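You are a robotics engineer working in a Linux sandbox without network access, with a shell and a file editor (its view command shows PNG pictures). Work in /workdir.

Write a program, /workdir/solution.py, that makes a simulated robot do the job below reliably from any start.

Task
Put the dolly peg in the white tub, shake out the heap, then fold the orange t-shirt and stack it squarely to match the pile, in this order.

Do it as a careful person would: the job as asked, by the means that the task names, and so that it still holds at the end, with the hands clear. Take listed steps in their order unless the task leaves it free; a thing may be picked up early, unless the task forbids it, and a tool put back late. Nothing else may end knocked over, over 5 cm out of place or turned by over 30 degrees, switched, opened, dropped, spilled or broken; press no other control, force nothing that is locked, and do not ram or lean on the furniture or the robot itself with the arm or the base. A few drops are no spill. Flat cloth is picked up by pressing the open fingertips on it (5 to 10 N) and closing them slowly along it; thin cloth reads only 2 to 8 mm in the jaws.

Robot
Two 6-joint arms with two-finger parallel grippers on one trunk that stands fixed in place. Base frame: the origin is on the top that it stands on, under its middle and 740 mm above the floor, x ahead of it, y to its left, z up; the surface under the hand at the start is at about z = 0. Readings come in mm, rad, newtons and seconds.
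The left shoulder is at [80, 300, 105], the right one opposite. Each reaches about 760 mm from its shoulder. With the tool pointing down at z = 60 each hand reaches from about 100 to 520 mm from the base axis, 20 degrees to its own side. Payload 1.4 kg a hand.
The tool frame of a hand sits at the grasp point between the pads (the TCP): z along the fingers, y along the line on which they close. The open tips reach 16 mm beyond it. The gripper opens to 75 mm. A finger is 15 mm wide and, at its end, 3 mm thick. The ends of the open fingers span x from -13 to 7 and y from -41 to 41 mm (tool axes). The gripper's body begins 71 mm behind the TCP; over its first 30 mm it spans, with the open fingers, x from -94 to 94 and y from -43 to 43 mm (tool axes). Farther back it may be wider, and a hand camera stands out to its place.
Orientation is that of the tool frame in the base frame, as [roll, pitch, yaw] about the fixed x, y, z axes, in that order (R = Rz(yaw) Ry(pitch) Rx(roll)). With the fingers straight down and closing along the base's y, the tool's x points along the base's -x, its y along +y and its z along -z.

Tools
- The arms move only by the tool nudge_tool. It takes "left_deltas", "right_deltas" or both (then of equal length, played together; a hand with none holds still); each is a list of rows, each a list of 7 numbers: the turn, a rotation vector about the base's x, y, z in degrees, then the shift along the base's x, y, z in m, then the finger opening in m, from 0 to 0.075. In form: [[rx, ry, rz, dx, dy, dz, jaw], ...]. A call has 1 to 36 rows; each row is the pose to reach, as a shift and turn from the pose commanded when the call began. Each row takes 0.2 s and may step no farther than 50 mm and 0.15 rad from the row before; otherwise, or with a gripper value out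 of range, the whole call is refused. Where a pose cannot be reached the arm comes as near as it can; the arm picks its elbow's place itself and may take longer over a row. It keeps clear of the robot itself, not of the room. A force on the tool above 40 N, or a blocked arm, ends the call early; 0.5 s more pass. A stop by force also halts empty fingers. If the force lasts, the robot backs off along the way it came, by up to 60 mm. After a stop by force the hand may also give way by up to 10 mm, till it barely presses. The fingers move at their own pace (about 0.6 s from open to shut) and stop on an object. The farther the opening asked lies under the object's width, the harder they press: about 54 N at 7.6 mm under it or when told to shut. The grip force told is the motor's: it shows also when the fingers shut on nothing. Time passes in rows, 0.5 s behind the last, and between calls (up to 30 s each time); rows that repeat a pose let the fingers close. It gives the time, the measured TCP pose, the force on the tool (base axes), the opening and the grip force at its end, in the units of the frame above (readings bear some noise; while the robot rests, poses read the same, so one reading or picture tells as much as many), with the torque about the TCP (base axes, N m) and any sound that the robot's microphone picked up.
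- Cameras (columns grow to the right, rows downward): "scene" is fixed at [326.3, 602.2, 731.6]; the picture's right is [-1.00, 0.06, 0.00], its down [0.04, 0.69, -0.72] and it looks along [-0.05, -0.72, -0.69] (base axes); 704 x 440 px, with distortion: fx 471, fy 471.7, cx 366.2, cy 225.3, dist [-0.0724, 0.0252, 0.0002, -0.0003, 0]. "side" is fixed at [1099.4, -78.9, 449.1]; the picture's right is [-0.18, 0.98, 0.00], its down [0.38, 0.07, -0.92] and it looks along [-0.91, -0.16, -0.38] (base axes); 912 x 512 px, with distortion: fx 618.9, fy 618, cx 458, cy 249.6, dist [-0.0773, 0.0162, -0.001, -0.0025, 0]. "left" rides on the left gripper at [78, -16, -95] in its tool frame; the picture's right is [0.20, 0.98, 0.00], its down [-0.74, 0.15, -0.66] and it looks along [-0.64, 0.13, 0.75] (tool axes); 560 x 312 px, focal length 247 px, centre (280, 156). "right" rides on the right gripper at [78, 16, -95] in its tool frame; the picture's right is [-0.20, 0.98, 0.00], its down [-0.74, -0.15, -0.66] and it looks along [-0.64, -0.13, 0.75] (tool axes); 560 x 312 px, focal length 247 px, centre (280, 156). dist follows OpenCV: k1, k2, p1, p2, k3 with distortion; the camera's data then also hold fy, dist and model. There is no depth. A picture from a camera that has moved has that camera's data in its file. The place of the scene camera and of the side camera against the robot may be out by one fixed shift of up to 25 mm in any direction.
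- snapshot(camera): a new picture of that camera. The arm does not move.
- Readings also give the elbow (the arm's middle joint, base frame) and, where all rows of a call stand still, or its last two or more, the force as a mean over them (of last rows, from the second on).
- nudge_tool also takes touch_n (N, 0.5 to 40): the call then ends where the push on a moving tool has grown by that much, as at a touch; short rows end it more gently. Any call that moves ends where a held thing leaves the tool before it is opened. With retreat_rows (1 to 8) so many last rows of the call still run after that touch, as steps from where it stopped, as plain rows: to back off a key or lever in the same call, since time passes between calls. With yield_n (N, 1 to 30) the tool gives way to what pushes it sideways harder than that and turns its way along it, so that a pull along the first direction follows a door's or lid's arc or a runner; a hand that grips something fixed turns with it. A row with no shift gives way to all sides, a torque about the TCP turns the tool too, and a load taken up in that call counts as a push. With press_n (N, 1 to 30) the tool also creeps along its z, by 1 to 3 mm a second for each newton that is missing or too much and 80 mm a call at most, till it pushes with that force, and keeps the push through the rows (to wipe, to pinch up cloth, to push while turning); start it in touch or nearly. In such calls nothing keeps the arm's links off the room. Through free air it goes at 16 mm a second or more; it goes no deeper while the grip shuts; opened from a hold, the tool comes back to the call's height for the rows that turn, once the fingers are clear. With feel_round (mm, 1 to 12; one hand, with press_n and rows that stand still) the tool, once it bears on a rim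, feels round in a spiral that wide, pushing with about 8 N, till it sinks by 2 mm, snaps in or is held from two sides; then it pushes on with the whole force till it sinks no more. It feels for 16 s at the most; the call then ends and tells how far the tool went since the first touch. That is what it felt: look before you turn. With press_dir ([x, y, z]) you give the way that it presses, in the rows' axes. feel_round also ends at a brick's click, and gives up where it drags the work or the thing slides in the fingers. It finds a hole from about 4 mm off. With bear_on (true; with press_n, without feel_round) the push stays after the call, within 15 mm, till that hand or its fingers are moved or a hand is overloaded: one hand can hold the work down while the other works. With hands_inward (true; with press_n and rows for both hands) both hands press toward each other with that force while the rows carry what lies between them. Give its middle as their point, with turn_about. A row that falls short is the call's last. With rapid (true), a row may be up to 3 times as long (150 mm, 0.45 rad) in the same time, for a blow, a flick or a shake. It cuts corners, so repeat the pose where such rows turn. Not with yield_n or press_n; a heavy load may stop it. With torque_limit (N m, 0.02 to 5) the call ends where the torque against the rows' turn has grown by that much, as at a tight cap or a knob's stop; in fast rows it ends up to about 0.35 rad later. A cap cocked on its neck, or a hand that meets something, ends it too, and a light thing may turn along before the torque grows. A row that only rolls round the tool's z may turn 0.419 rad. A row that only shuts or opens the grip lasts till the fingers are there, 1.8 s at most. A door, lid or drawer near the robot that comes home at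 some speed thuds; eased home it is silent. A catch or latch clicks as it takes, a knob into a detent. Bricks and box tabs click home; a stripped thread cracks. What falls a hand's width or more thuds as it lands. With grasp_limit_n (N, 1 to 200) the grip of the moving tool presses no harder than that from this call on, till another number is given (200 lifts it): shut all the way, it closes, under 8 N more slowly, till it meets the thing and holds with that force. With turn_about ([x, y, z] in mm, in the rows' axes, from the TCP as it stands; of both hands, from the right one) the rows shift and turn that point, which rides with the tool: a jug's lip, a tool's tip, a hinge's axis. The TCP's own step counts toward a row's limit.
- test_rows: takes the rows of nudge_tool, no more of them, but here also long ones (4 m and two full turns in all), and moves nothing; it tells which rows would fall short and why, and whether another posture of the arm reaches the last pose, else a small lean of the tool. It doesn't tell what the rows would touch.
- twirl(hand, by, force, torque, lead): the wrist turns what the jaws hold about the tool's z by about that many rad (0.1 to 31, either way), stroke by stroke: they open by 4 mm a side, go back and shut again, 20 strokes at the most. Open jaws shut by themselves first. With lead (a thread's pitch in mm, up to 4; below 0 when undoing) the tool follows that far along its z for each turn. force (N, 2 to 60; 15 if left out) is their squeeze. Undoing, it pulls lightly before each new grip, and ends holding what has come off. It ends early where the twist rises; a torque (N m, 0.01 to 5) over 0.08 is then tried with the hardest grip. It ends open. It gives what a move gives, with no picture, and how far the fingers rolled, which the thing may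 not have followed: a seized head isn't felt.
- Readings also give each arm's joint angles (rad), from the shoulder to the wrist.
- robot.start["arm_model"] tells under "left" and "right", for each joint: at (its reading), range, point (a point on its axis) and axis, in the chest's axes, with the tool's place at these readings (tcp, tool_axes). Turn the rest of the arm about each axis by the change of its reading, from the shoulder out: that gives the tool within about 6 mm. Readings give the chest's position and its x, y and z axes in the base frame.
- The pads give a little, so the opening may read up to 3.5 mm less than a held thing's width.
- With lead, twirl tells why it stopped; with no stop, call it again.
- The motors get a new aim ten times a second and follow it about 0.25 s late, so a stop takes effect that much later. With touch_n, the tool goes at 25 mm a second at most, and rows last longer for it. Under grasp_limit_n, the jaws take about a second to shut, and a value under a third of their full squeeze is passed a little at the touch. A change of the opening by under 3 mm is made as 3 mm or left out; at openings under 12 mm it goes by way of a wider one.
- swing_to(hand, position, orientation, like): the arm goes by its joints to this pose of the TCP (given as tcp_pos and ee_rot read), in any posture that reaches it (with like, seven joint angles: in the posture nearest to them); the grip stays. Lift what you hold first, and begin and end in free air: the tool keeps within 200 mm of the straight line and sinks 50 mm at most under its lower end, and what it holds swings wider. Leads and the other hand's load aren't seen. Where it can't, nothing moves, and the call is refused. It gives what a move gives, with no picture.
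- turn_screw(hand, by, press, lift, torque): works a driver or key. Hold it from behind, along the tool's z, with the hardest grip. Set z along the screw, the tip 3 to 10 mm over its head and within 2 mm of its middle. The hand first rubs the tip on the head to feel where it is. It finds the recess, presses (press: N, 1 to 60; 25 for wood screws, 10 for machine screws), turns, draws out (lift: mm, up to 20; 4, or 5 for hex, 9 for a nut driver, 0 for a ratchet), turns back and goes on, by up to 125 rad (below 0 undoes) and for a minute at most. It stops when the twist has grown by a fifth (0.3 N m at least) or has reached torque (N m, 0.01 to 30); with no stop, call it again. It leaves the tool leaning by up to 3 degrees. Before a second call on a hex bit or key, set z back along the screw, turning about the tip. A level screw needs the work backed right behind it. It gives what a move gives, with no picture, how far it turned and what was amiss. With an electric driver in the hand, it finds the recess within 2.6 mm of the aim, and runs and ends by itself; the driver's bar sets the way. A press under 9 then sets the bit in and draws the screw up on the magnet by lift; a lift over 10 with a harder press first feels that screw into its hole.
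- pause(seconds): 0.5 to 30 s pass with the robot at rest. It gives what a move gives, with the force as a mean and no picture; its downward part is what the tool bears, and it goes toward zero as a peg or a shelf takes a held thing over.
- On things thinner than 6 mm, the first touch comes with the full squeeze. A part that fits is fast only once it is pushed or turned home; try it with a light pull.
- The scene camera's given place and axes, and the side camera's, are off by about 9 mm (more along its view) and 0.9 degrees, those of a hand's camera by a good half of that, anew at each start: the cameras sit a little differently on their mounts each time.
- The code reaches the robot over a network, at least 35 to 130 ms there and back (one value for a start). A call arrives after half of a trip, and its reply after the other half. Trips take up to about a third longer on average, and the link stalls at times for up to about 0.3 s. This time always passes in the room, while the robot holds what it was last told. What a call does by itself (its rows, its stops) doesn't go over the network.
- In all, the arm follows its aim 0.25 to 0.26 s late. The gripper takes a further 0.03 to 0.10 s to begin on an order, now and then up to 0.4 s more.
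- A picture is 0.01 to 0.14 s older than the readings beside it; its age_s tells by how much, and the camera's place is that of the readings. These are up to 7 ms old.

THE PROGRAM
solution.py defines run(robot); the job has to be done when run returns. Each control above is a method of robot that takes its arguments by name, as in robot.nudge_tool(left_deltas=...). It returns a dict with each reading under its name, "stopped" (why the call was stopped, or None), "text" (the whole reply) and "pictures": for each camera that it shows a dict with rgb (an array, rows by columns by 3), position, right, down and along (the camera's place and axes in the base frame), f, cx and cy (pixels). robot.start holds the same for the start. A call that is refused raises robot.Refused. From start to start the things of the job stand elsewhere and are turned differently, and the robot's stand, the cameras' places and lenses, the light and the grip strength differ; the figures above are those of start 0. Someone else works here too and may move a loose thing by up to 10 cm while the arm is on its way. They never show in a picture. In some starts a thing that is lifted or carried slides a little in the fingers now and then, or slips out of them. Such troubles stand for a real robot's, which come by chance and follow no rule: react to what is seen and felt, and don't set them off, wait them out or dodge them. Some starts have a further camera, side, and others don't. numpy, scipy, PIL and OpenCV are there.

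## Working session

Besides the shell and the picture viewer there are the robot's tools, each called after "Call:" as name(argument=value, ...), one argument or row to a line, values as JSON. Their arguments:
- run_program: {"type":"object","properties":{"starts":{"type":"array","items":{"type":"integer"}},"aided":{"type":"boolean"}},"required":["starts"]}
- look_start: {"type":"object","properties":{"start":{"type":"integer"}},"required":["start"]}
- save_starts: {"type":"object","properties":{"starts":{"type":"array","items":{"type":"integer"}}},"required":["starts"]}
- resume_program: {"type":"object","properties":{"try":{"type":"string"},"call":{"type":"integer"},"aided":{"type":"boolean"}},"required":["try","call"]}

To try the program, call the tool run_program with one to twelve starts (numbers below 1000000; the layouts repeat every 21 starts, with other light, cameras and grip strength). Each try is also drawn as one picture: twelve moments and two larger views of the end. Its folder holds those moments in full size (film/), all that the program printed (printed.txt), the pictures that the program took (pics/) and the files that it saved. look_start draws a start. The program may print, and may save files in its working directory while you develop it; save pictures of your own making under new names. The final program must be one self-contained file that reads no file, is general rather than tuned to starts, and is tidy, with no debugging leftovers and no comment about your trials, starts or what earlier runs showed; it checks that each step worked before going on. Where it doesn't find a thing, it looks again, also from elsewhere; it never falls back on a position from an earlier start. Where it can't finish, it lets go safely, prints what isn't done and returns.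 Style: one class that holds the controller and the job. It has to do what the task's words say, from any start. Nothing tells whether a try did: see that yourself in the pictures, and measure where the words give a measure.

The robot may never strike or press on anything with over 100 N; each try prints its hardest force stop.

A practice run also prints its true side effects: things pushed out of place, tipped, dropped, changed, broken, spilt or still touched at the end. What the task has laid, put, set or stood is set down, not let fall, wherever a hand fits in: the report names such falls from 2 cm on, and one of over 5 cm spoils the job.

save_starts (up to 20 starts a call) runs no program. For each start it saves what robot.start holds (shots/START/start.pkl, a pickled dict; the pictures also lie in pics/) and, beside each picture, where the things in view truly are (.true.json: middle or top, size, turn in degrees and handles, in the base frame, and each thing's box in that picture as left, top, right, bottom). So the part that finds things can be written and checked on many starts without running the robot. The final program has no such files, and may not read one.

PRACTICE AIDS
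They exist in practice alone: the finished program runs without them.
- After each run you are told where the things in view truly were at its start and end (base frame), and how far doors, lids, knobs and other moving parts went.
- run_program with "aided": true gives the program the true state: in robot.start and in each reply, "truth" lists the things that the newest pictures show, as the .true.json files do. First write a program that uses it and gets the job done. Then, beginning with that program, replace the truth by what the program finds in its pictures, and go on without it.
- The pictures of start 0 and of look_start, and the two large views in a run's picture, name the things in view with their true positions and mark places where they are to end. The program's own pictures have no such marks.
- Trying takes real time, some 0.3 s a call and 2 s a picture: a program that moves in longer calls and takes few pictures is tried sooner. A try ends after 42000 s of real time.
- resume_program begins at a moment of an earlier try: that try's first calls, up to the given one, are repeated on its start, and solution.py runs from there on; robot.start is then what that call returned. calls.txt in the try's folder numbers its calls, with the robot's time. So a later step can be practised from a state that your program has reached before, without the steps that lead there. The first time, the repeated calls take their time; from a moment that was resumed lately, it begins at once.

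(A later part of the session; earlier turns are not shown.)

View /workdir/view/a.png

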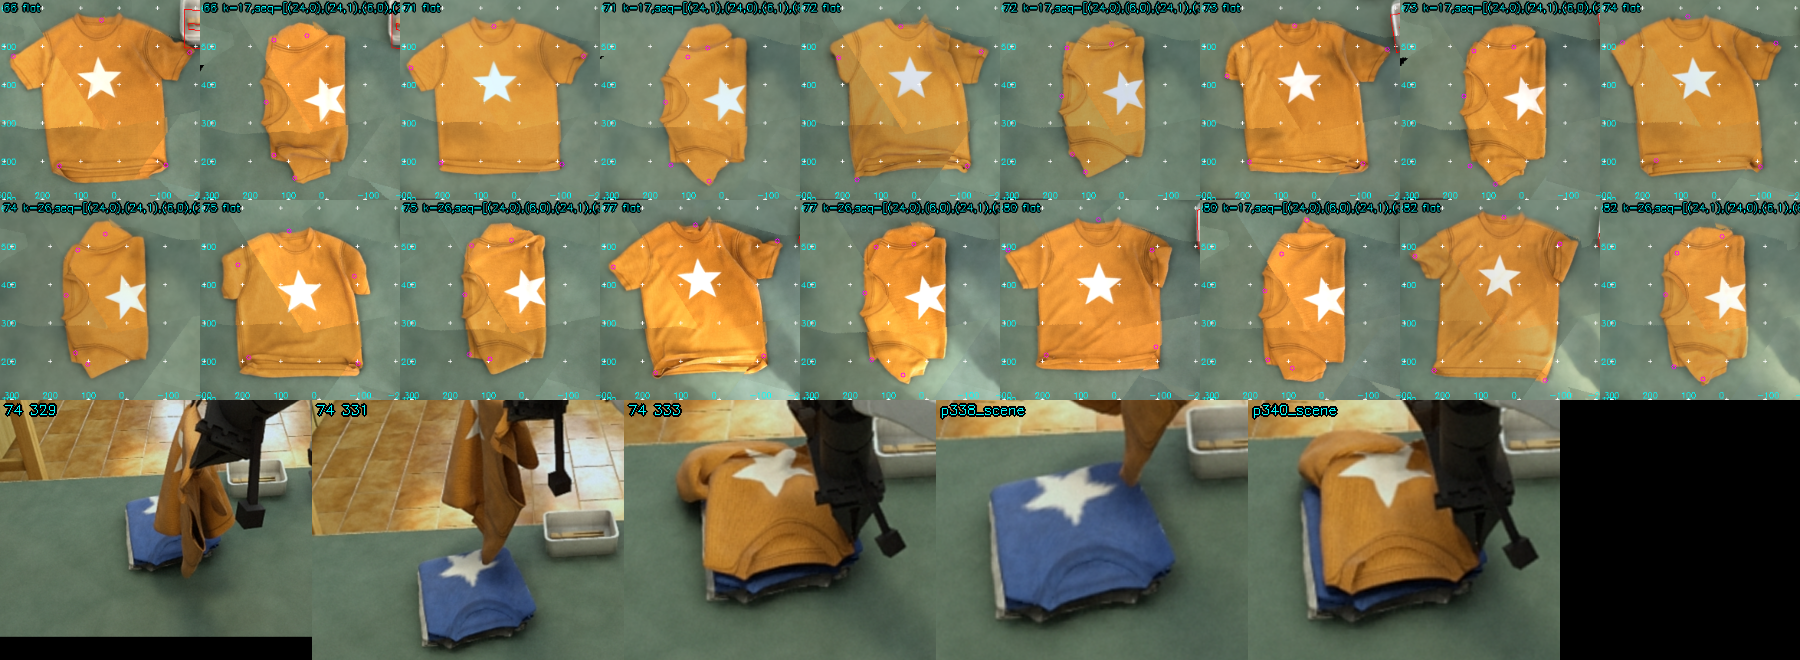

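```bash
cd /workdir; wc -l src/*.py; cat src/00_head.py src/10_kin.py src/20_motion.py
```

```text
   93 src/00_head.py
  134 src/10_kin.py
  158 src/20_motion.py
  225 src/30_vision.py
  117 src/40_peg.py
  153 src/50_cloth.py
  176 src/60_unfold.py
   89 src/70_fold.py
  145 src/80_pile.py
  112 src/90_job.py
 1402 total
"""Peg into the tub, then shake out, fold and stack the t-shirt. Units are mm and rad."""
import re

import cv2
import numpy as np
from scipy.ndimage import map_coordinates
from scipy.optimize import least_squares
from scipy.spatial.transform import Rotation

PI = np.pi
UP = np.array([0.0, 0.0, 1.0])
HANDS = ('left', 'right')
SIDE = {'left': 1, 'right': -1}

# Arm geometry.
BASE_X, BASE_Y, SHOULDER_R, SHOULDER_Z = 60.0, 300.0, 20.0, 105.0
UPPER_ARM, FOREARM, BEND, WRIST, HAND, HAND_OFFSET = 264.0, 252.3, 0.2402, 74.4, 165.9, 44.0
LOW = np.array([-2.583, -1.535, 0.035, -1.535, 0.035, -2.059])
HIGH = np.array([3.019, 2.059, 3.054, 1.535, 3.106, 2.059])
FRICTION = np.radians([0.35, 0.85, 1.0, 1.5, 0.95, 0.8])
STIFFNESS = np.array([80, 80, 80, 10, 10, 10]) * 1000.0
TIP, CLEAR = 16.0, 40.0
BODY = np.array([[94, y, z] for y in (-30, 30) for z in (-107, -83)]
                + [[x, y, -71] for x in (-94, 20) for y in (-43, 43)]
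                + [[-94, y, -240] for y in (-35, 35)], float)
# Balls (x, y, z, radius) that fill the gripper, the wrist, the forearm and the upper arm, each in its own axes.
BALLS = [np.array(part, float) for part in (
    [[-4, 0, -7, 18], [-30, 0, -48, 24], [-44, 32, -84, 18], [-44, -36, -84, 18], [-88, 0, -82, 24],
     [-44, 0, -132, 28], [117, -24, -110, 19], [60, -14, -126, 10], [15, -10, -145, 10]],
    [[0, 0, 0, 30], [-45, 0, 0, 28], [-87, 0, -5, 32], [0, 0, -72, 40]],
    [[0, 0, -67, 34], [0, 0, -130, 37], [0, 0, -185, 38], [10, 0, -250, 58]],
    [[0, 0, 170, 45], [0, 0, 90, 45], [0, 0, 0, 55]])]
RADII = np.concatenate(BALLS)[:, 3]
# The same with the room that the hand and the wrist need from their own upper arm.
PADDED = RADII[:13] + np.where(np.arange(13) == 6, 2, 32)
MAST = np.array([[-5.0, 0, 35, 60], [-20, 0, 130, 45], [BASE_X, BASE_Y, 40, 55], [BASE_X, -BASE_Y, 40, 55]])

# Hand cameras.
FOCAL, CENTRE = 247.0, np.array([280.0, 156.0])
APEX = np.array([6.0, 0.0, TIP])
MAT = np.array([112.0, 131.0, 113.0])

# Postures from which a hand's camera overlooks the table; both arms share those for calibration.
SURVEY = [{'left': [-0.39, -0.36, 1.64, 1.32, 0.69, 1.92], 'right': [0.08, -0.07, 1.52, 1.4, 0.57, 1.9]},
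          {'left': [-0.16, -0.04, 1.35, 1.37, 1.04, 1.36], 'right': [-0.13, -0.2, 1.51, 1.38, 1.03, 1.35]},
          {'left': [0.41, -0.04, 1.67, 1.36, 0.98, 1.23], 'right': [0.41, 0.37, 1.25, 0.95, 1.08, 1.4]}]
LOOKOUTS = [(x, y) for x in (500, 700, 300) for y in (-260, -60)]
PARK = [-0.4, -0.5, 1.4, 1.45, 1.57, 0.0]
CALIBRATION = [[0.29, 0.10, 1.45, 1.40, 1.71, -0.67], [0.89, -0.49, 2.14, 1.16, 2.60, -1.70],
               [0.55, 0.55, 0.90, 1.24, 2.34, -1.84], [0.27, -0.15, 1.72, 1.32, 1.22, 0.49],
               [-0.17, -0.26, 1.86, 1.39, 1.25, 1.66], [-0.41, -0.31, 2.01, 1.28, 0.51, 1.82]]

# The table top: roughly its right, left and near edges, and the grid of its map.
TABLE = np.array([-415.0, 398.0, -55.0])
CELL, ORIGIN, GRID = 2.0, np.array([0.0, -420.0]), (420, 500)
# The line (y) along which the shirt is laid out, and the places toward which either hand draws a heap apart.
MIDDLE = 45.0
DRAW_TO = {'left': np.array([480.0, 160.0]), 'right': np.array([390.0, -130.0])}
# The folded shirt: how far below the middle of its star it is halved, and the width of its top panel.
BELOW_STAR, PANEL = 48.0, 180.0
# The force (N) with which the fingertips are pressed on cloth, beyond the joints' friction.
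PINCH = 5.0
# The pile: its height, what the shirt adds, how its weight spreads, how far off it can be pressed, and with what force (N).
PILE, PACKET, GYRATION, REACH, PRESS = 42.0, 24.0, 105.0, 712.0, 11.0
# How far the pile is drawn in one stroke.
STROKE = 110.0
# A push on the pile: its length, how far before the pile it begins, its tightest curve, and how the pile resists turning.
SHOVE, STANDOFF, CURVE, SHOVE_GYRATION = 100.0, 58.0, 200.0, 82.0
# The tub's height, and where it and the pile stand while the shirt is stacked.
TUB = 45.0
TUB_ASIDE = {'centre': np.array([225.0, -348.0]), 'along': 0.0}
PILE_NEAR = {'centre': np.array([425.0, -178.0]), 'along': PI / 2}


class Mishap(RuntimeError):
    """A step went wrong in a way that a new look and a new try may mend."""


class Job:
    """The controller of the two arms and the job that they do."""

    def __init__(self, robot):
        self.robot, self.state = robot, robot.start
        self.error = {h: np.zeros(12) for h in HANDS}
        self.table = np.append(TABLE, 0.0)
        self.command = {h: self.reading(h) for h in HANDS}
        self.goal = {h: self.reading(h) for h in HANDS}
        self.lead = {h: np.zeros(6) for h in HANDS}
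        self.jaw = {h: 75.0 for h in HANDS}
        self.adrift = set()
        self.fingers, self.balance = {}, {h: np.ones(3) for h in HANDS}
        self.blocks, self.homes = {}, {}
        self.depth, self.drawn, self.bulge = 0.0, None, 0

    # ---- Kinematics ----

    @staticmethod
    def forward(hand, q):
        """Tool position and axes for joint angles (any number of sets)."""
        s, q = SIDE[hand], np.asarray(q, float)
        yaw, fore, lean = -s * q[..., 0], q[..., 1] + q[..., 2] - BEND, q[..., 1:4].sum(-1)
        r = SHOULDER_R + UPPER_ARM * np.sin(q[..., 1]) + FOREARM * np.sin(fore) + WRIST * np.sin(lean)
        z = SHOULDER_Z + UPPER_ARM * np.cos(q[..., 1]) + FOREARM * np.cos(fore) + WRIST * np.cos(lean)
        axes = Job.euler('ZYX', yaw, lean, s * (PI / 2 - q[..., 4])) @ Job.euler('ZYX', -s * q[..., 5], 0, 0)
        wrist = np.stack([BASE_X + r * np.cos(yaw), s * BASE_Y + r * np.sin(yaw), z], -1)
        return wrist + axes @ [HAND_OFFSET, 0, HAND], axes

    @staticmethod
    def inverse(hand, point, axes):
        """Joint angles for tool poses, and how far each stays from the limits."""
        s = SIDE[hand]
        w = point - axes @ [HAND_OFFSET, 0, HAND] - [BASE_X, s * BASE_Y, SHOULDER_Z]
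        yaw = np.arctan2(w[..., 1], w[..., 0])
        cos, sin = np.cos(yaw)[..., None], np.sin(yaw)[..., None]
        ahead = cos * axes[..., 0, :] + sin * axes[..., 1, :]
        across = cos * axes[..., 1, :] - sin * axes[..., 0, :]
        lean = (np.arctan2(ahead[..., 2], axes[..., 2, 2]) + PI / 4) % (2 * PI) - PI / 4
        r = np.hypot(w[..., 0], w[..., 1]) - SHOULDER_R - WRIST * np.sin(lean)
        z = w[..., 2] - WRIST * np.cos(lean)
        stretch = (r * r + z * z - UPPER_ARM ** 2 - FOREARM ** 2) / (2 * UPPER_ARM * FOREARM)
        elbow = np.arccos(np.clip(stretch, -1, 1))
        shoulder = np.arctan2(r, z) - np.arctan2(FOREARM * np.sin(elbow), UPPER_ARM + FOREARM * np.cos(elbow))
        q = np.stack([-s * yaw, shoulder, elbow + BEND, lean - shoulder - elbow - BEND,
                      PI / 2 + s * np.arcsin(np.clip(across[..., 2], -1, 1)),
                      -s * np.arctan2(across[..., 0], across[..., 1])], -1)
        bent = np.where(stretch > 1, 10 * (1 - stretch), elbow) - 0.2
        return q, np.minimum(np.minimum(q - LOW, HIGH - q).min(-1), bent)

    @staticmethod
    def euler(order, *angles):
        angles = np.stack(np.broadcast_arrays(*angles), -1)
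        return Rotation.from_euler(order, angles.reshape(-1, 3)).as_matrix().reshape(angles.shape + (3,))

    @staticmethod
    def tool(heading, pitch=0.0, roll=0.0):
        """Fingers down with the camera toward heading; pitch points them away from the camera."""
        return Job.euler('ZYX', heading + PI, PI - pitch, roll)

    @staticmethod
    def unit(angle):
        return np.array([np.cos(angle), np.sin(angle)])

    @staticmethod
    def heading(vector):
        return np.arctan2(vector[1], vector[0])

    @staticmethod
    def wrap(angle):
        return (angle + PI) % (2 * PI) - PI

    def balls(self, hand, q):
        """Centres of the balls that fill an arm."""
        s, q = SIDE[hand], np.asarray(q, float)
        point, axes = self.forward(hand, q)
        links = [self.euler('ZYX', -s * q[..., 0], lean, 0)
                 for lean in (q[..., 1:4].sum(-1), q[..., 1] + q[..., 2] - BEND, q[..., 1])]
        wrist = point - axes @ [HAND_OFFSET, 0, HAND]
        fourth = wrist - WRIST * links[0][..., 2]
        shoulder = fourth - FOREARM * links[1][..., 2] - UPPER_ARM * links[2][..., 2]
        return np.concatenate([origin[..., None, :] + (part[:, :3] * [1, s, 1]) @ np.swapaxes(frame, -1, -2)
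                               for part, origin, frame in zip(BALLS, (point, wrist, fourth, shoulder), (axes, *links))], -2)

    @staticmethod
    def gap(first, second, first_radii=RADII, second_radii=RADII):
        apart = np.linalg.norm(first[..., :, None, :] - second[..., None, :, :], axis=-1)
        return (apart - first_radii[:, None] - second_radii).min((-1, -2))

    def headroom(self, balls, radii):
        """The least distance of sets of balls from the things that stand on the table."""
        least = np.full(balls.shape[:-2], 100.0)
        for block in self.blocks.values():
            inside = (balls - np.append(block['centre'], 0)) @ self.euler('ZYX', block['along'], 0, 0)
            beyond = abs(inside) - [block['length'] / 2, block['width'] / 2, block['height']]
            apart = np.linalg.norm(np.maximum(beyond, 0), axis=-1) + np.minimum(beyond.max(-1), 0)
            least = np.minimum(least, (apart - radii).min(-1))
        return least

    def level(self, spot):
        """The height of what stands at a spot or close to it."""
        return 100 - self.headroom(np.append(spot, 100)[None], 0.0)

    def crowding(self, q):
        """By how much postures come too near to the robot itself and to the things on the table."""
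        balls = {h: self.balls(h, q[h]) for h in q}
        short = sum(np.maximum(-self.gap(b[..., :13, :], b[..., -3:, :], PADDED, RADII[-3:]), 0)
                    + np.maximum(20 - self.gap(b[..., :13, :], MAST[:, :3], RADII[:13], MAST[:, 3]), 0)
                    + np.maximum(12 - self.headroom(b[..., 1:13, :], RADII[1:13]), 0) for b in balls.values())
        both = [balls[h] if h in q else self.balls(h, self.goal[h]) for h in HANDS]
        return short + np.maximum(CLEAR - self.gap(*both), 0)

    def postures(self, points, wanted, near=None, level=False, floor=10.0, ahead=0.0):
        """Joint angles that bring hands to points, clear of each other, with tools nearest to the wanted axes.

        With near, they keep close to those angles; with level, the two fingertips of a hand are equally high;
        with ahead, the points lie that far beyond the grasp points.
        """
        rng = np.random.default_rng(0)

        def rate(hand, axes):
            point = points[hand] - ahead * axes[..., 2]
            q, margin = self.inverse(hand, point, axes)
            cost = ((axes - wanted[hand]) ** 2).sum((1, 2)) + 100 * np.maximum(0.12 - margin, 0)
            cost += 0.3 * np.maximum(floor - (point[:, 2:] + axes[:, 2] @ BODY.T).min(1), 0)
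            cost += 150 * level * axes[:, 2, 1] ** 2
            return q, cost if near is None else cost + 0.2 * ((q - near[hand]) ** 2).sum(1)

        best = {}
        for hand in points:
            tries = np.concatenate([wanted[hand][None], Rotation.random(3000, random_state=1).as_matrix()])
            best[hand] = tries[np.argsort(rate(hand, tries)[1])[:4]]
        for spread in (0.35, 0.25, 0.15, 0.1, 0.05, 0.03, 0.015):
            tries, q, cost = {}, {}, 0
            for hand in points:
                turns = rng.normal(0, spread, (4, 150, 3)) * (rng.random((4, 150, 1)) < 0.75)
                turns[:, 0] = 0
                tries[hand] = Rotation.from_rotvec(turns.reshape(-1, 3)).as_matrix() @ np.repeat(best[hand], 150, 0)
                q[hand], own = rate(hand, tries[hand])
                cost = cost + own
            order = np.argsort(cost + 0.06 * self.crowding(q))
            best = {h: tries[h][order[:4]] for h in points}
        for hand in points:
            if self.inverse(hand, points[hand] - ahead * best[hand][0][:, 2], best[hand][0])[1] < 0:
                raise Mishap(f'the {hand} hand does not reach {np.round(points[hand])}')
        return {h: q[h][order[0]] for h in points}

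    def posture(self, hand, point, wanted, **options):
        return self.postures({hand: np.asarray(point, float)}, {hand: wanted}, **options)[hand]

    # ---- Motion ----

    def reading(self, hand):
        return np.delete(np.array(self.state[hand + '_joint angles'], float), 2)

    def joints(self, hand):
        return self.reading(hand) + self.error[hand][:6]

    def place(self, hand):
        """Where the tool is."""
        return self.forward(hand, self.joints(hand))[0]

    def tips(self, hand):
        """Where the fingertips are."""
        point, axes = self.forward(hand, self.joints(hand))
        return point + TIP * axes[:, 2]

    def aim(self, hand):
        """The pose that the tool was last sent to."""
        return self.forward(hand, self.goal[hand])

    def width(self, hand):
        return self.state[hand + '_grip_width']

    def send(self, commands, jaws, **options):
        """Plays rows of joint commands and openings; goes on after a row that falls only a little short."""
        rows, rapid = {}, False
        for hand, q in commands.items():
            points, axes = self.forward(hand, np.vstack([self.command[hand], q]))
            turns = Rotation.from_matrix(axes @ axes[0].T)
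            steps = np.linalg.norm(np.diff(points, axis=0), axis=1)
            rapid |= bool(steps.max() > 49.5 or (turns[1:] * turns[:-1].inv()).magnitude().max() > 0.148)
            rows[hand + '_deltas'] = np.c_[turns[1:].as_rotvec(degrees=True), (points[1:] - points[0]) / 1000,
                                           np.asarray(jaws[hand]) / 1000].round(7).tolist()
        self.state = self.robot.nudge_tool(**rows, **options, rapid=rapid)
        text, count = self.state['text'], len(q)
        ended = re.search(r'(?:stopped in|as the arm can:) row (\d+)', text)
        played = min(int(ended[1]), count) if ended else count
        for hand, q in commands.items():
            self.command[hand], self.jaw[hand] = q[played - 1], jaws[hand][played - 1]
        if not ended and not self.state['stopped']:
            return
        self.adrift.update(commands)
        short = np.array(re.findall(r'short by ([\d.]+) mm and ([\d.]+) rad', text), float)
        if self.state['stopped'] or not len(short) or (short > [12, 0.15]).any():
            for hand in HANDS if self.state['stopped'] else commands:
                if self.state['stopped']:
                    self.command[hand] = self.reading(hand)
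                self.goal[hand], self.lead[hand] = self.command[hand] + self.error[hand][:6], np.zeros(6)
            raise Mishap('a move was cut short')
        if played < count:
            self.send({h: q[played:] for h, q in commands.items()}, {h: j[played:] for h, j in jaws.items()}, **options)

    def move(self, ways, jaws=None, step=30.0, hold=0, rows=1):
        """Leads the hands together through their postures, commanding ahead of the joints' friction."""
        paths = {h: [self.goal[h]] for h in ways}
        for leg in zip(*(np.reshape(way, (-1, 6)) for way in ways.values())):
            count = rows
            for hand, q in zip(ways, leg):
                points, axes = self.forward(hand, np.linspace(paths[hand][-1], q, 9))
                turn = Rotation.from_matrix(axes[1:] @ axes[:-1].transpose(0, 2, 1)).magnitude().max()
                shift = np.linalg.norm(np.diff(points, axis=0), axis=1).max()
                count = max(count, int(np.ceil(8 * shift / step)), int(np.ceil(8 * turn / min(0.1 + step / 400, 0.33))))
            for hand, q in zip(ways, leg):
                paths[hand] += list(np.linspace(paths[hand][-1], q, count + 1)[1:])
        commands, openings = {}, {}
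        for hand, path in paths.items():
            jaw = (jaws or {}).get(hand, self.jaw[hand])
            openings[hand] = [*np.linspace(self.jaw[hand], jaw, len(path))[1:], *[jaw] * hold]
            commands[hand] = []
            for q in path[1:] + path[-1:] * hold:
                self.lead[hand] = np.clip(self.lead[hand] + 3 * (q - self.goal[hand]), -FRICTION, FRICTION)
                self.goal[hand] = q
                commands[hand].append(self.joint_command(hand))
        for first in range(0, len(commands[hand]), 36):
            part = slice(first, first + 36)
            self.send({h: commands[h][part] for h in ways}, {h: openings[h][part] for h in ways})

    def joint_command(self, hand):
        q = self.goal[hand] - self.error[hand][:6] + self.lead[hand]
        return np.clip(q, LOW + [0, 0, BEND + 0.05, 0, 0, 0] + 0.01, HIGH - 0.01)

    def settle(self, hands, within=3.0):
        """Takes out what friction has left of the way to the goal."""
        hands = [h for h in hands if np.linalg.norm(self.place(h) - self.aim(h)[0]) > within]
        for hand in hands:
            miss, pull = self.goal[hand] - self.joints(hand), self.command[hand] - self.reading(hand)
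            ahead = np.sign(miss) * np.clip(pull * np.sign(miss), FRICTION, 2 * FRICTION)
            self.lead[hand] = np.where(abs(miss) < 0.003, pull - miss, ahead)
        if hands:
            self.send({h: [self.joint_command(h)] for h in hands}, {h: [self.jaw[h]] for h in hands})

    def shifted(self, shifts, postures=None):
        """Postures (the last goals, unless others are given) with the tools moved by shifts."""
        postures, points, axes, moved = postures or self.goal, {}, {}, {}
        for hand, shift in shifts.items():
            point, axes[hand] = self.forward(hand, postures[hand])
            points[hand] = point + shift
            moved[hand], margin = self.inverse(hand, points[hand], axes[hand])
            if margin < 0.05:
                del moved[hand]
        if len(moved) == len(shifts) and (self.crowding(moved) < 8 or max(s[2] for s in shifts.values()) < 0):
            return moved
        return self.postures(points, axes, near=postures)

    def touch_down(self, postures, depth):
        """Goes to postures and from there gently down by a depth."""
        ways = {}
        for hand, q in postures.items():
            point, axes = self.forward(hand, q)
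            ways[hand] = [q, *self.inverse(hand, point - np.outer([0.4, 0.7, 1], depth * UP), axes)[0]]
        self.move(ways, step=22, hold=1)

    def load(self, hand, q, force):
        """How far the joints' command must lie beyond a posture for the tool to push with a force."""
        point, axes = self.forward(hand, q + np.r_[np.zeros((1, 6)), 1e-3 * np.eye(6)])
        tips = point + TIP * axes[..., 2]
        return (tips[1:] - tips[0]) / 1e-3 @ force / STIFFNESS

    def set_jaws(self, jaws):
        self.send({h: [self.command[h]] for h in jaws}, {h: [jaw] for h, jaw in jaws.items()})

    def rise(self, hands, height=170.0):
        """Lifts hands straight up to a height."""
        low = {h: (height - self.aim(h)[0][2]) * UP for h in hands if self.aim(h)[0][2] < height - 5}
        if low:
            self.move(self.shifted(low), step=60)

    def withdraw(self):
        """Lifts both hands clear of the work."""
        for _ in range(3):
            try:
                self.rise(HANDS)
                break
            except Mishap:
                pass
        for hand in list(self.adrift):
            self.regain(hand)

    def travel(self, postures, jaws=None, hold=0):
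        """Moves through free air, and takes the way up again where it is cut short."""
        for step in (90, 45, 30):
            try:
                return self.move(postures, jaws, step=step, hold=hold)
            except Mishap:
                self.withdraw()
        raise RuntimeError('an arm is stuck')

    def regain(self, hand):
        """Sets the command anew after a move that was cut short, since rows count from the command."""
        point, axes = self.forward(hand, self.command[hand])
        try:
            self.state = self.robot.swing_to(hand=hand, position=point.tolist(),
                                             orientation=Rotation.from_matrix(axes).as_euler('xyz').tolist())
            self.adrift.discard(hand)
        except self.robot.Refused:
            pass
```

```bash
cd /workdir; cat src/30_vision.py src/40_peg.py
```

```text
    # ---- Cameras ----

    def view(self, hand):
        picture = self.robot.snapshot(camera=hand)['pictures'][hand]
        rgb = cv2.GaussianBlur(picture['rgb'].astype(np.float32), (0, 0), 0.7)
        return {'hand': hand, 'rgb': rgb * self.balance[hand], 'reading': self.reading(hand),
                'shut': self.width(hand) < 1, 'arms': [self.balls(h, self.joints(h)) for h in HANDS]}

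    @staticmethod
    def mount(hand, error):
        """Place and axes (right, down, along) of a hand's camera in the tool frame."""
        s = SIDE[hand]
        axes = Job.euler('ZYX', PI / 2 - s * 0.2043, 0, 0) @ Job.euler('ZYX', 0, 0, -0.7168)
        return np.array([78, -16 * s, -95]) + error[9:12], Rotation.from_rotvec(error[6:9]).as_matrix() @ axes

    def camera(self, hand, reading, error):
        point, axes = self.forward(hand, reading + error[:6])
        shift, turn = self.mount(hand, error)
        return point + axes @ shift, axes @ turn

    def eye(self, view):
        return self.camera(view['hand'], view['reading'], self.error[view['hand']])

    def project(self, view, points):
        centre, axes = self.eye(view)
        seen = (points - centre) @ axes
        pixels = CENTRE + FOCAL * seen[..., :2] / np.maximum(seen[..., 2:], 1)
        return np.where(seen[..., 2:] > 1, pixels, -1e4)

    @staticmethod
    def tint(rgb, plus, minus):
        return (rgb[..., plus] - rgb[..., minus]) / (rgb.sum(-1) + 30)

    def table_edges(self, view):
        """Two points (edge number, column, row) of each table edge that a view shows."""
        green, red = self.tint(view['rgb'], 1, 0), view['rgb'][..., 0]
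        level, across, found = np.median(green[green > 0.02]), np.arange(-36, 36, 0.5), []
        (right, left, near), rng = TABLE, np.random.default_rng(0)
        for edge, (first, last, outward) in enumerate((((near, right, 0), (1100, right, 0), (0, -1, 0)),
                                                       ((near, left, 0), (1100, left, 0), (0, 1, 0)),
                                                       ((near, right, 0), (near, left, 0), (-1, 0, 0)))):
            points = np.linspace(first, last, 200)
            pixels = self.project(view, points)
            inside = (abs(pixels - CENTRE) < CENTRE + 25).all(1)
            if inside.sum() < 5:
                continue
            start, end = pixels[inside][[0, -1]]
            along = (end - start) / np.linalg.norm(end - start)
            normal = np.array([-along[1], along[0]])
            normal *= np.sign(normal @ (self.project(view, points[inside][0] + outward) - start))
            steps = []
            for s in np.arange(0, np.linalg.norm(end - start), 4):
                scan = (start + s * along + across[:, None] * normal - 0.5).T[::-1]
                g, r = (map_coordinates(layer, scan, order=1, cval=np.nan) for layer in (green, red))
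                for j in 12 + np.nonzero((g[12:-13] > 0.35 * level) & (g[13:-12] <= 0.35 * level))[0]:
                    if (g[j - 11:j - 4].min() > 0.5 * level and g[j + 5:j + 11].max() < -0.02
                            and r[j:j + 6].max() > r[j - 10:j - 5].mean() + 15):
                        rise = np.clip(np.diff(r[j - 4:j + 5]), 0, None) ** 2
                        steps.append((s, np.average(across[j - 4:j + 4] + 0.25, weights=rise)))
            if len(steps) < 12:
                continue
            s, off = np.array(steps).T
            pairs = [p for p in rng.choice(len(s), (60, 2)) if abs(s[p[0]] - s[p[1]]) > 15]
            fits = [abs(off - np.polyval(np.polyfit(s[p], off[p], 1), s)) < 1 for p in pairs]
            good = max(fits, key=np.sum, default=s < 0)
            if good.sum() >= 12:
                line = np.polyfit(s[good], off[good], 1)
                for at in s[good].mean() + s[good].std() * np.array([-1, 1]):
                    found.append((edge, *(start + at * along + np.polyval(line, at) * normal)))
        return found

    def find_fingers(self, hand, views):
        """Keeps the outline of the shut fingers, which are dark in every view; gives their tip's pixel."""
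        light = np.median([np.maximum(self.tint(v['rgb'], 1, 0) * 12, self.tint(v['rgb'], 0, 2) * 4)
                           for v in views], 0)
        _, labels = cv2.connectedComponents(cv2.morphologyEx(np.uint8(light < 0.45), cv2.MORPH_OPEN, np.ones((2, 2))))
        mask = labels == labels[280, 280]
        rows, columns = np.nonzero(mask[100:, 250:310])
        top = rows < rows.min() + 3
        self.fingers[hand] = cv2.dilate(np.uint8(mask), np.ones((9, 9))) > 0
        return np.array([250.5 + columns[top].mean(), 100.0 + rows.min()])

    def calibrate(self):
        """Finds the joints' offsets and the cameras' seats from the table's edges and the fingertips."""
        views = []
        self.move(self.shifted(dict.fromkeys(HANDS, 120 * UP)), dict.fromkeys(HANDS, 0.0), step=60)
        for postures in [dict.fromkeys(HANDS, q) for q in CALIBRATION] + SURVEY[:1]:
            self.travel(postures, hold=3)
            views += [self.view(h) for h in HANDS]
        self.fit_calibration(views)

    def fit_calibration(self, views):
        tips, seen = {}, {}
        for hand in HANDS:
            own = [v for v in views if v['hand'] == hand]
            mat = np.median([np.nanmedian(self.from_above(v, v['rgb'])[40:380, 60:450], (0, 1)) for v in own], 0)
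            self.balance[hand] = np.float32(MAT / mat)
            for v in own:
                v['rgb'] *= self.balance[hand]
            tips[hand] = self.find_fingers(hand, own)
            seen[hand] = np.array([[*v['reading'], *e] for v in own for e in self.table_edges(v)]).reshape(-1, 9)
        spread = np.r_[np.tile([0.012, 0.01, 0.012, 0.03, 0.03, 0.03, 0.006, 0.006, 0.006, 3, 3, 3], 2), 8, 8, 8, 0.01]

        def misses(x):
            table, turn, out = TABLE + x[24:27], self.euler('ZYX', x[27], 0, 0), []
            anchors = np.array([[0, table[0], 0], [0, table[1], 0], [table[2], 0, 0]]) @ turn.T
            for hand, error in zip(HANDS, x[:24].reshape(2, 12)):
                shift, axes = self.mount(hand, error)
                tip = (APEX - shift) @ axes
                out.append(CENTRE + FOCAL * tip[:2] / tip[2] - tips[hand])
                edge = seen[hand][:, 6].astype(int)
                centre, axes = self.camera(hand, seen[hand][:, :6], error)
                line = np.einsum('nji,nj->ni', axes, np.cross(anchors[edge] - centre, turn.T[edge // 2]))
                out.append(((line[:, :2] * (seen[hand][:, 7:] - CENTRE)).sum(1) + FOCAL * line[:, 2])
                           / np.hypot(line[:, 0], line[:, 1]))
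            return np.concatenate(out)

        x = np.zeros(28)
        for scale in (4.0, 0.7):
            x = least_squares(lambda y: np.r_[np.arcsinh(misses(y) / scale) * scale / 0.7, y / spread],
                              x, x_scale=spread).x
        self.error = dict(zip(HANDS, x[:24].reshape(2, 12)))
        self.table = np.append(TABLE + x[24:27], x[27])
        for hand in HANDS:
            self.goal[hand] = self.command[hand] - self.lead[hand] + self.error[hand][:6]
        return misses(x)

    def from_above(self, view, layer, height=3.0):
        """A layer of a view, drawn on the map's grid as if all lay at one height; NaN where it is unseen."""
        rows, columns = np.indices(GRID)
        points = np.dstack([ORIGIN[0] + CELL * columns, ORIGIN[1] + CELL * rows, np.full(GRID, height)])
        pixels = np.float32(self.project(view, points) - 0.5)
        return cv2.remap(np.float32(layer), pixels[..., 0], pixels[..., 1], cv2.INTER_LINEAR, borderValue=(np.nan,) * 3)

    def hidden(self, view):
        """The pixels of a view that show the robot itself."""
        rgb, (centre, axes) = view['rgb'], self.eye(view)
        if view['shut']:
            mask = np.uint8(self.fingers[view['hand']])
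        else:
            grey = (self.tint(rgb, 1, 0) < 0.03) & (abs(self.tint(rgb, 0, 2)) < 0.15) & (rgb.sum(2) < 330)
            _, labels = cv2.connectedComponents(cv2.morphologyEx(np.uint8(grey), cv2.MORPH_OPEN, np.ones((3, 3))))
            mask = cv2.dilate(np.uint8(np.isin(labels, labels[240:][labels[240:] > 0])), np.ones((7, 7)))
        for hand, balls in zip(HANDS, view['arms']):
            first = 13 if hand == view['hand'] else 0
            for ball, radius in zip(balls[first:], RADII[first:]):
                depth = (ball - centre) @ axes[:, 2]
                if depth > 0.5 * np.linalg.norm(ball - centre):
                    cv2.circle(mask, np.int32(self.project(view, ball)).tolist(), int(FOCAL * (radius + 12) / depth), 1, -1)
        return mask > 0

    def colours(self, view):
        """Masks of a view for the mat, pale wood, the orange cloth, white and blue."""
        rgb = np.minimum(view['rgb'], 255 * self.balance[view['hand']].min())
        warm, green = self.tint(rgb, 0, 2), self.tint(rgb, 1, 0)
        mat = (green > 0.022) & (abs(warm) < 0.1)
        light = rgb.sum(2) / (np.median(rgb[mat].sum(1)) if mat.sum() > 3000 else 300)
        mat &= light < 1.45
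        return {'mat': mat, 'wood': ~mat & (warm > 0.075) & (green > -0.115) & (light > 0.8), 'orange': (warm > 0.15) & (green < -0.01),
                'white': ~mat & (abs(warm) <= 0.075) & (light > 0.75), 'pale': (warm < 0.13) & (light > 1.15),
                'blue': (warm < -0.1) & (self.tint(rgb, 2, 1) > 0.04)}

    def chart(self, views, kinds, height=3.0):
        """Map of the table: 1 where the views show one of these colours, 0 where not, NaN where unseen."""
        rows, columns = np.indices(GRID)
        x, y = ORIGIN[0] + CELL * columns, ORIGIN[1] + CELL * rows
        total, weights = np.zeros(GRID), np.zeros(GRID)
        for view in views:
            colours, centre = self.colours(view), self.eye(view)[0]
            shown = np.where(self.hidden(view), np.nan, np.any([colours[k] for k in kinds], 0))
            layer = self.from_above(view, shown, height)
            weight = np.isfinite(layer) / ((x - centre[0]) ** 2 + (y - centre[1]) ** 2 + centre[2] ** 2) ** 2
            total, weights = total + weight * np.nan_to_num(layer), weights + weight
        across = y - self.table[3] * x
        total[(across < self.table[0] + 14) | (across > self.table[1] - 14)] = 0
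        return total / np.where(weights > 0, weights, np.nan)

    @staticmethod
    def outlines(chart, least=300.0):
        """Outlines (mm) of the patches of a map, the largest first."""
        found = cv2.findContours(np.uint8(chart > 0.5), cv2.RETR_EXTERNAL, cv2.CHAIN_APPROX_NONE)[0]
        found = [np.float32(ORIGIN + CELL * c[:, 0]) for c in found]
        return sorted((c for c in found if cv2.contourArea(c) > least), key=cv2.contourArea, reverse=True)

    @staticmethod
    def cells(mask):
        """Where the marked cells of a map lie."""
        return ORIGIN + CELL * np.argwhere(mask)[:, ::-1]

    @staticmethod
    def inside(outline, margin):
        """The cells of the map that lie inside an outline by more than a margin."""
        filled = cv2.fillPoly(np.zeros(GRID, np.uint8), [np.int32((outline - ORIGIN) / CELL)], 1)
        return cv2.distanceTransform(filled, cv2.DIST_L2, 3) * CELL > margin

    def box(self, outline):
        """Centre, length, width and the heading of the long side of the least rectangle round an outline."""
        centre, (a, b), angle = cv2.minAreaRect(outline)
        along = (np.radians(angle) + (PI / 2 if b > a else 0)) % PI
        return {'centre': np.array(centre), 'length': max(a, b) + CELL, 'width': min(a, b) + CELL, 'along': along}

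    def overlook(self, hand, spot, height, pixel=(280, 70)):
        """A posture from which the camera looks steeply down on a spot and shows it at a pixel."""
        ray = np.append((np.array(pixel) - CENTRE) / FOCAL, 1)
        target, seed = np.append(spot, 0), np.array([0.0, 0.3, 1.2, 1.2, 1.1, 1.6])
        error, outward = np.append(np.zeros(6), self.error[hand][6:]), target - [BASE_X, SIDE[hand] * BASE_Y, 0]
        eye = target + height * UP + outward * max(290 / np.linalg.norm(outward) - 1, 0)

        def misses(q):
            centre, axes = self.camera(hand, q, error)
            sight = (target - centre) / np.linalg.norm(target - centre)
            return np.r_[(centre - eye) * [1, 1, 2], 900 * (axes @ ray / np.linalg.norm(ray) - sight),
                         25 * (q - seed)]

        return least_squares(misses, seed, bounds=(LOW + [0.15, 0.15, 0.65, 0.15, 0.15, 0.15], HIGH - 0.15)).x

    def survey(self):
        """Views of the working area from both hands."""
        self.withdraw()
        views = []
        for postures in SURVEY[::-1]:
            self.travel(postures, dict.fromkeys(HANDS, 0.0), hold=3)
            views += [self.view(h) for h in HANDS]
        return views

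    # ---- The peg and the tub ----

    def find_peg(self, views):
        """Of the slim wooden things, the one that lies nearest under the camera."""
        pegs = [self.box(outline) for outline in self.outlines(self.chart(views, ['wood'], 9.0))]
        pegs = [peg for peg in pegs if 70 < peg['length'] < 150 and peg['width'] < 34]
        return min(pegs, key=lambda peg: np.linalg.norm(peg['centre'] - self.eye(views[0])[0][:2]), default=None)

    def find_tub(self, views):
        white = cv2.morphologyEx(np.nan_to_num(self.chart(views, ['white'], 24.0)), cv2.MORPH_OPEN, np.ones((3, 3)))
        for outline in self.outlines(white, 3000):
            tub = self.box(outline)
            if 120 < tub['length'] < 190 and 85 < tub['width'] < 145 and cv2.contourArea(cv2.convexHull(outline)) > 11000:
                self.blocks['tub'] = {**tub, 'height': TUB}
                return tub
        return None

    def look_down(self, spot):
        """Views of a spot from the right hand, with the fingers to either side of it."""
        self.withdraw()
        views = []
        for pixel in ((150, 125), (410, 125)):
            posture = {'right': self.overlook('right', spot, 330.0, pixel)}
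            if not views or self.crowding(posture) == 0:
                self.travel(posture, {'right': 0.0}, hold=3)
                views.append(self.view('right'))
        return views

    def search(self, name, find, spot=None):
        """Looks for a thing where it was last seen, then over the table, and at last from right above it."""
        for spot in ([] if spot is None else [spot]) + LOOKOUTS:
            thing = find(self.look_down(spot))
            if thing is not None and np.linalg.norm(thing['centre'] - spot) > 45:
                thing = find(self.look_down(thing['centre'])) or thing
            if thing is not None:
                return thing
        raise RuntimeError(f'the {name} was not found')

    def across(self, thing, height):
        """The right hand's posture at a height over a long thing, to close across it."""
        outward = self.heading(thing['centre'] - [BASE_X, -BASE_Y])
        heading = thing['along'] + PI * (np.cos(thing['along'] - outward) > 0.25)
        return self.posture('right', np.append(thing['centre'], height), self.tool(heading))

    def take_peg(self, peg):
        """Closes the right hand on the peg; gives the tool's height at the grasp, or None."""
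        self.move({'right': self.across(peg, 150.0)}, {'right': 75.0}, step=90)
        for _ in range(4):
            self.move({'right': self.across(peg, 100.0)}, hold=2)
            seen = self.find_peg([self.view('right')])
            if seen is None or np.linalg.norm(seen['centre'] - peg['centre']) > 120:
                return None
            moved, peg = np.linalg.norm(seen['centre'] - peg['centre']), seen
            if moved < 12:
                break
        self.move({'right': self.across(peg, 70.0)}, {'right': 36.0}, rows=2, hold=1)
        self.settle(['right'])
        self.touch_down({'right': self.across(peg, TIP + 14)}, 22.0)
        self.move(self.shifted({'right': (self.place('right')[2] + 2 - self.aim('right')[0][2]) * UP}))
        self.send({'right': [self.command['right']] * 3}, {'right': [0.0] * 3}, grasp_limit_n=25)
        height = self.place('right')[2]
        self.rise(['right'], 110.0)
        return height if 8 < self.width('right') < 24 else None

    def put_peg_in_tub(self):
        tub, peg = self.search('tub', self.find_tub), None
        for _ in range(5):
            peg = self.search('peg', self.find_peg, None if peg is None else peg['centre'])
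            if np.linalg.norm(peg['centre'] - tub['centre']) < 45:
                self.homes['tub'] = tub
                return
            height = self.take_peg(peg)
            if height is not None:
                tub = self.search('tub', self.find_tub, tub['centre'])
                self.move({'right': self.across(tub, 150.0)}, step=60)
                self.move({'right': self.across(tub, 95.0)})
                self.settle(['right'])
                if self.width('right') > 8:
                    self.touch_down({'right': self.across(tub, height + 18)}, 18.0)
                    self.set_jaws({'right': 30.0})
                    peg = tub
            self.rise(['right'])
            self.send({'right': [self.command['right']]}, {'right': [0.0]}, grasp_limit_n=200)
            tub = self.search('tub', self.find_tub, tub['centre'])
        raise RuntimeError('the peg did not get into the tub')

    def at_rim(self, tub, reach, height):
        """The right hand's posture with its fingertips at a height, astride the tub's left or far end."""
        end = (tub['along'] + PI / 4) % PI - PI / 4
        return self.posture('right', np.append(tub['centre'] + reach * self.unit(end), height), self.tool(end + PI / 2, 0.3),
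                            ahead=TIP)

    def carry_tub(self, goal):
        """Lifts the tub by its rim and sets it down at the pose of a goal."""
        for _ in range(4):
            tub = self.search('tub', self.find_tub, self.blocks['tub']['centre'])
            if np.linalg.norm(tub['centre'] - goal['centre']) < 25 and abs(np.sin(tub['along'] - goal['along'])) < 0.3:
                return
            reach = tub['length'] / 2 - 6
            del self.blocks['tub']
            try:
                self.move({'right': [self.at_rim(tub, reach, z) for z in (140, 70)]}, {'right': 48.0}, step=90, hold=1)
                self.settle(['right'])
                self.move({'right': self.at_rim(tub, reach, 27)}, step=16, hold=1)
                self.send({'right': [self.command['right']] * 3}, {'right': [0.0] * 3}, grasp_limit_n=18)
                if self.width('right') > 0.4:
                    way = (tub, 62), (goal, 62), (goal, 42)
                    self.move({'right': [self.at_rim(pose, reach, z) for pose, z in way]}, step=24)
                    self.move({'right': self.at_rim(goal, reach, 24)}, step=8, hold=1)
                    tub = {**tub, 'centre': goal['centre'], 'along': goal['along']}
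            except Mishap:
                pass
            self.send({'right': [self.command['right']] * 2}, {'right': [30.0] * 2}, grasp_limit_n=200)
            self.withdraw()
            self.blocks['tub'] = {**tub, 'height': TUB}
        raise RuntimeError('the tub could not be moved')
```

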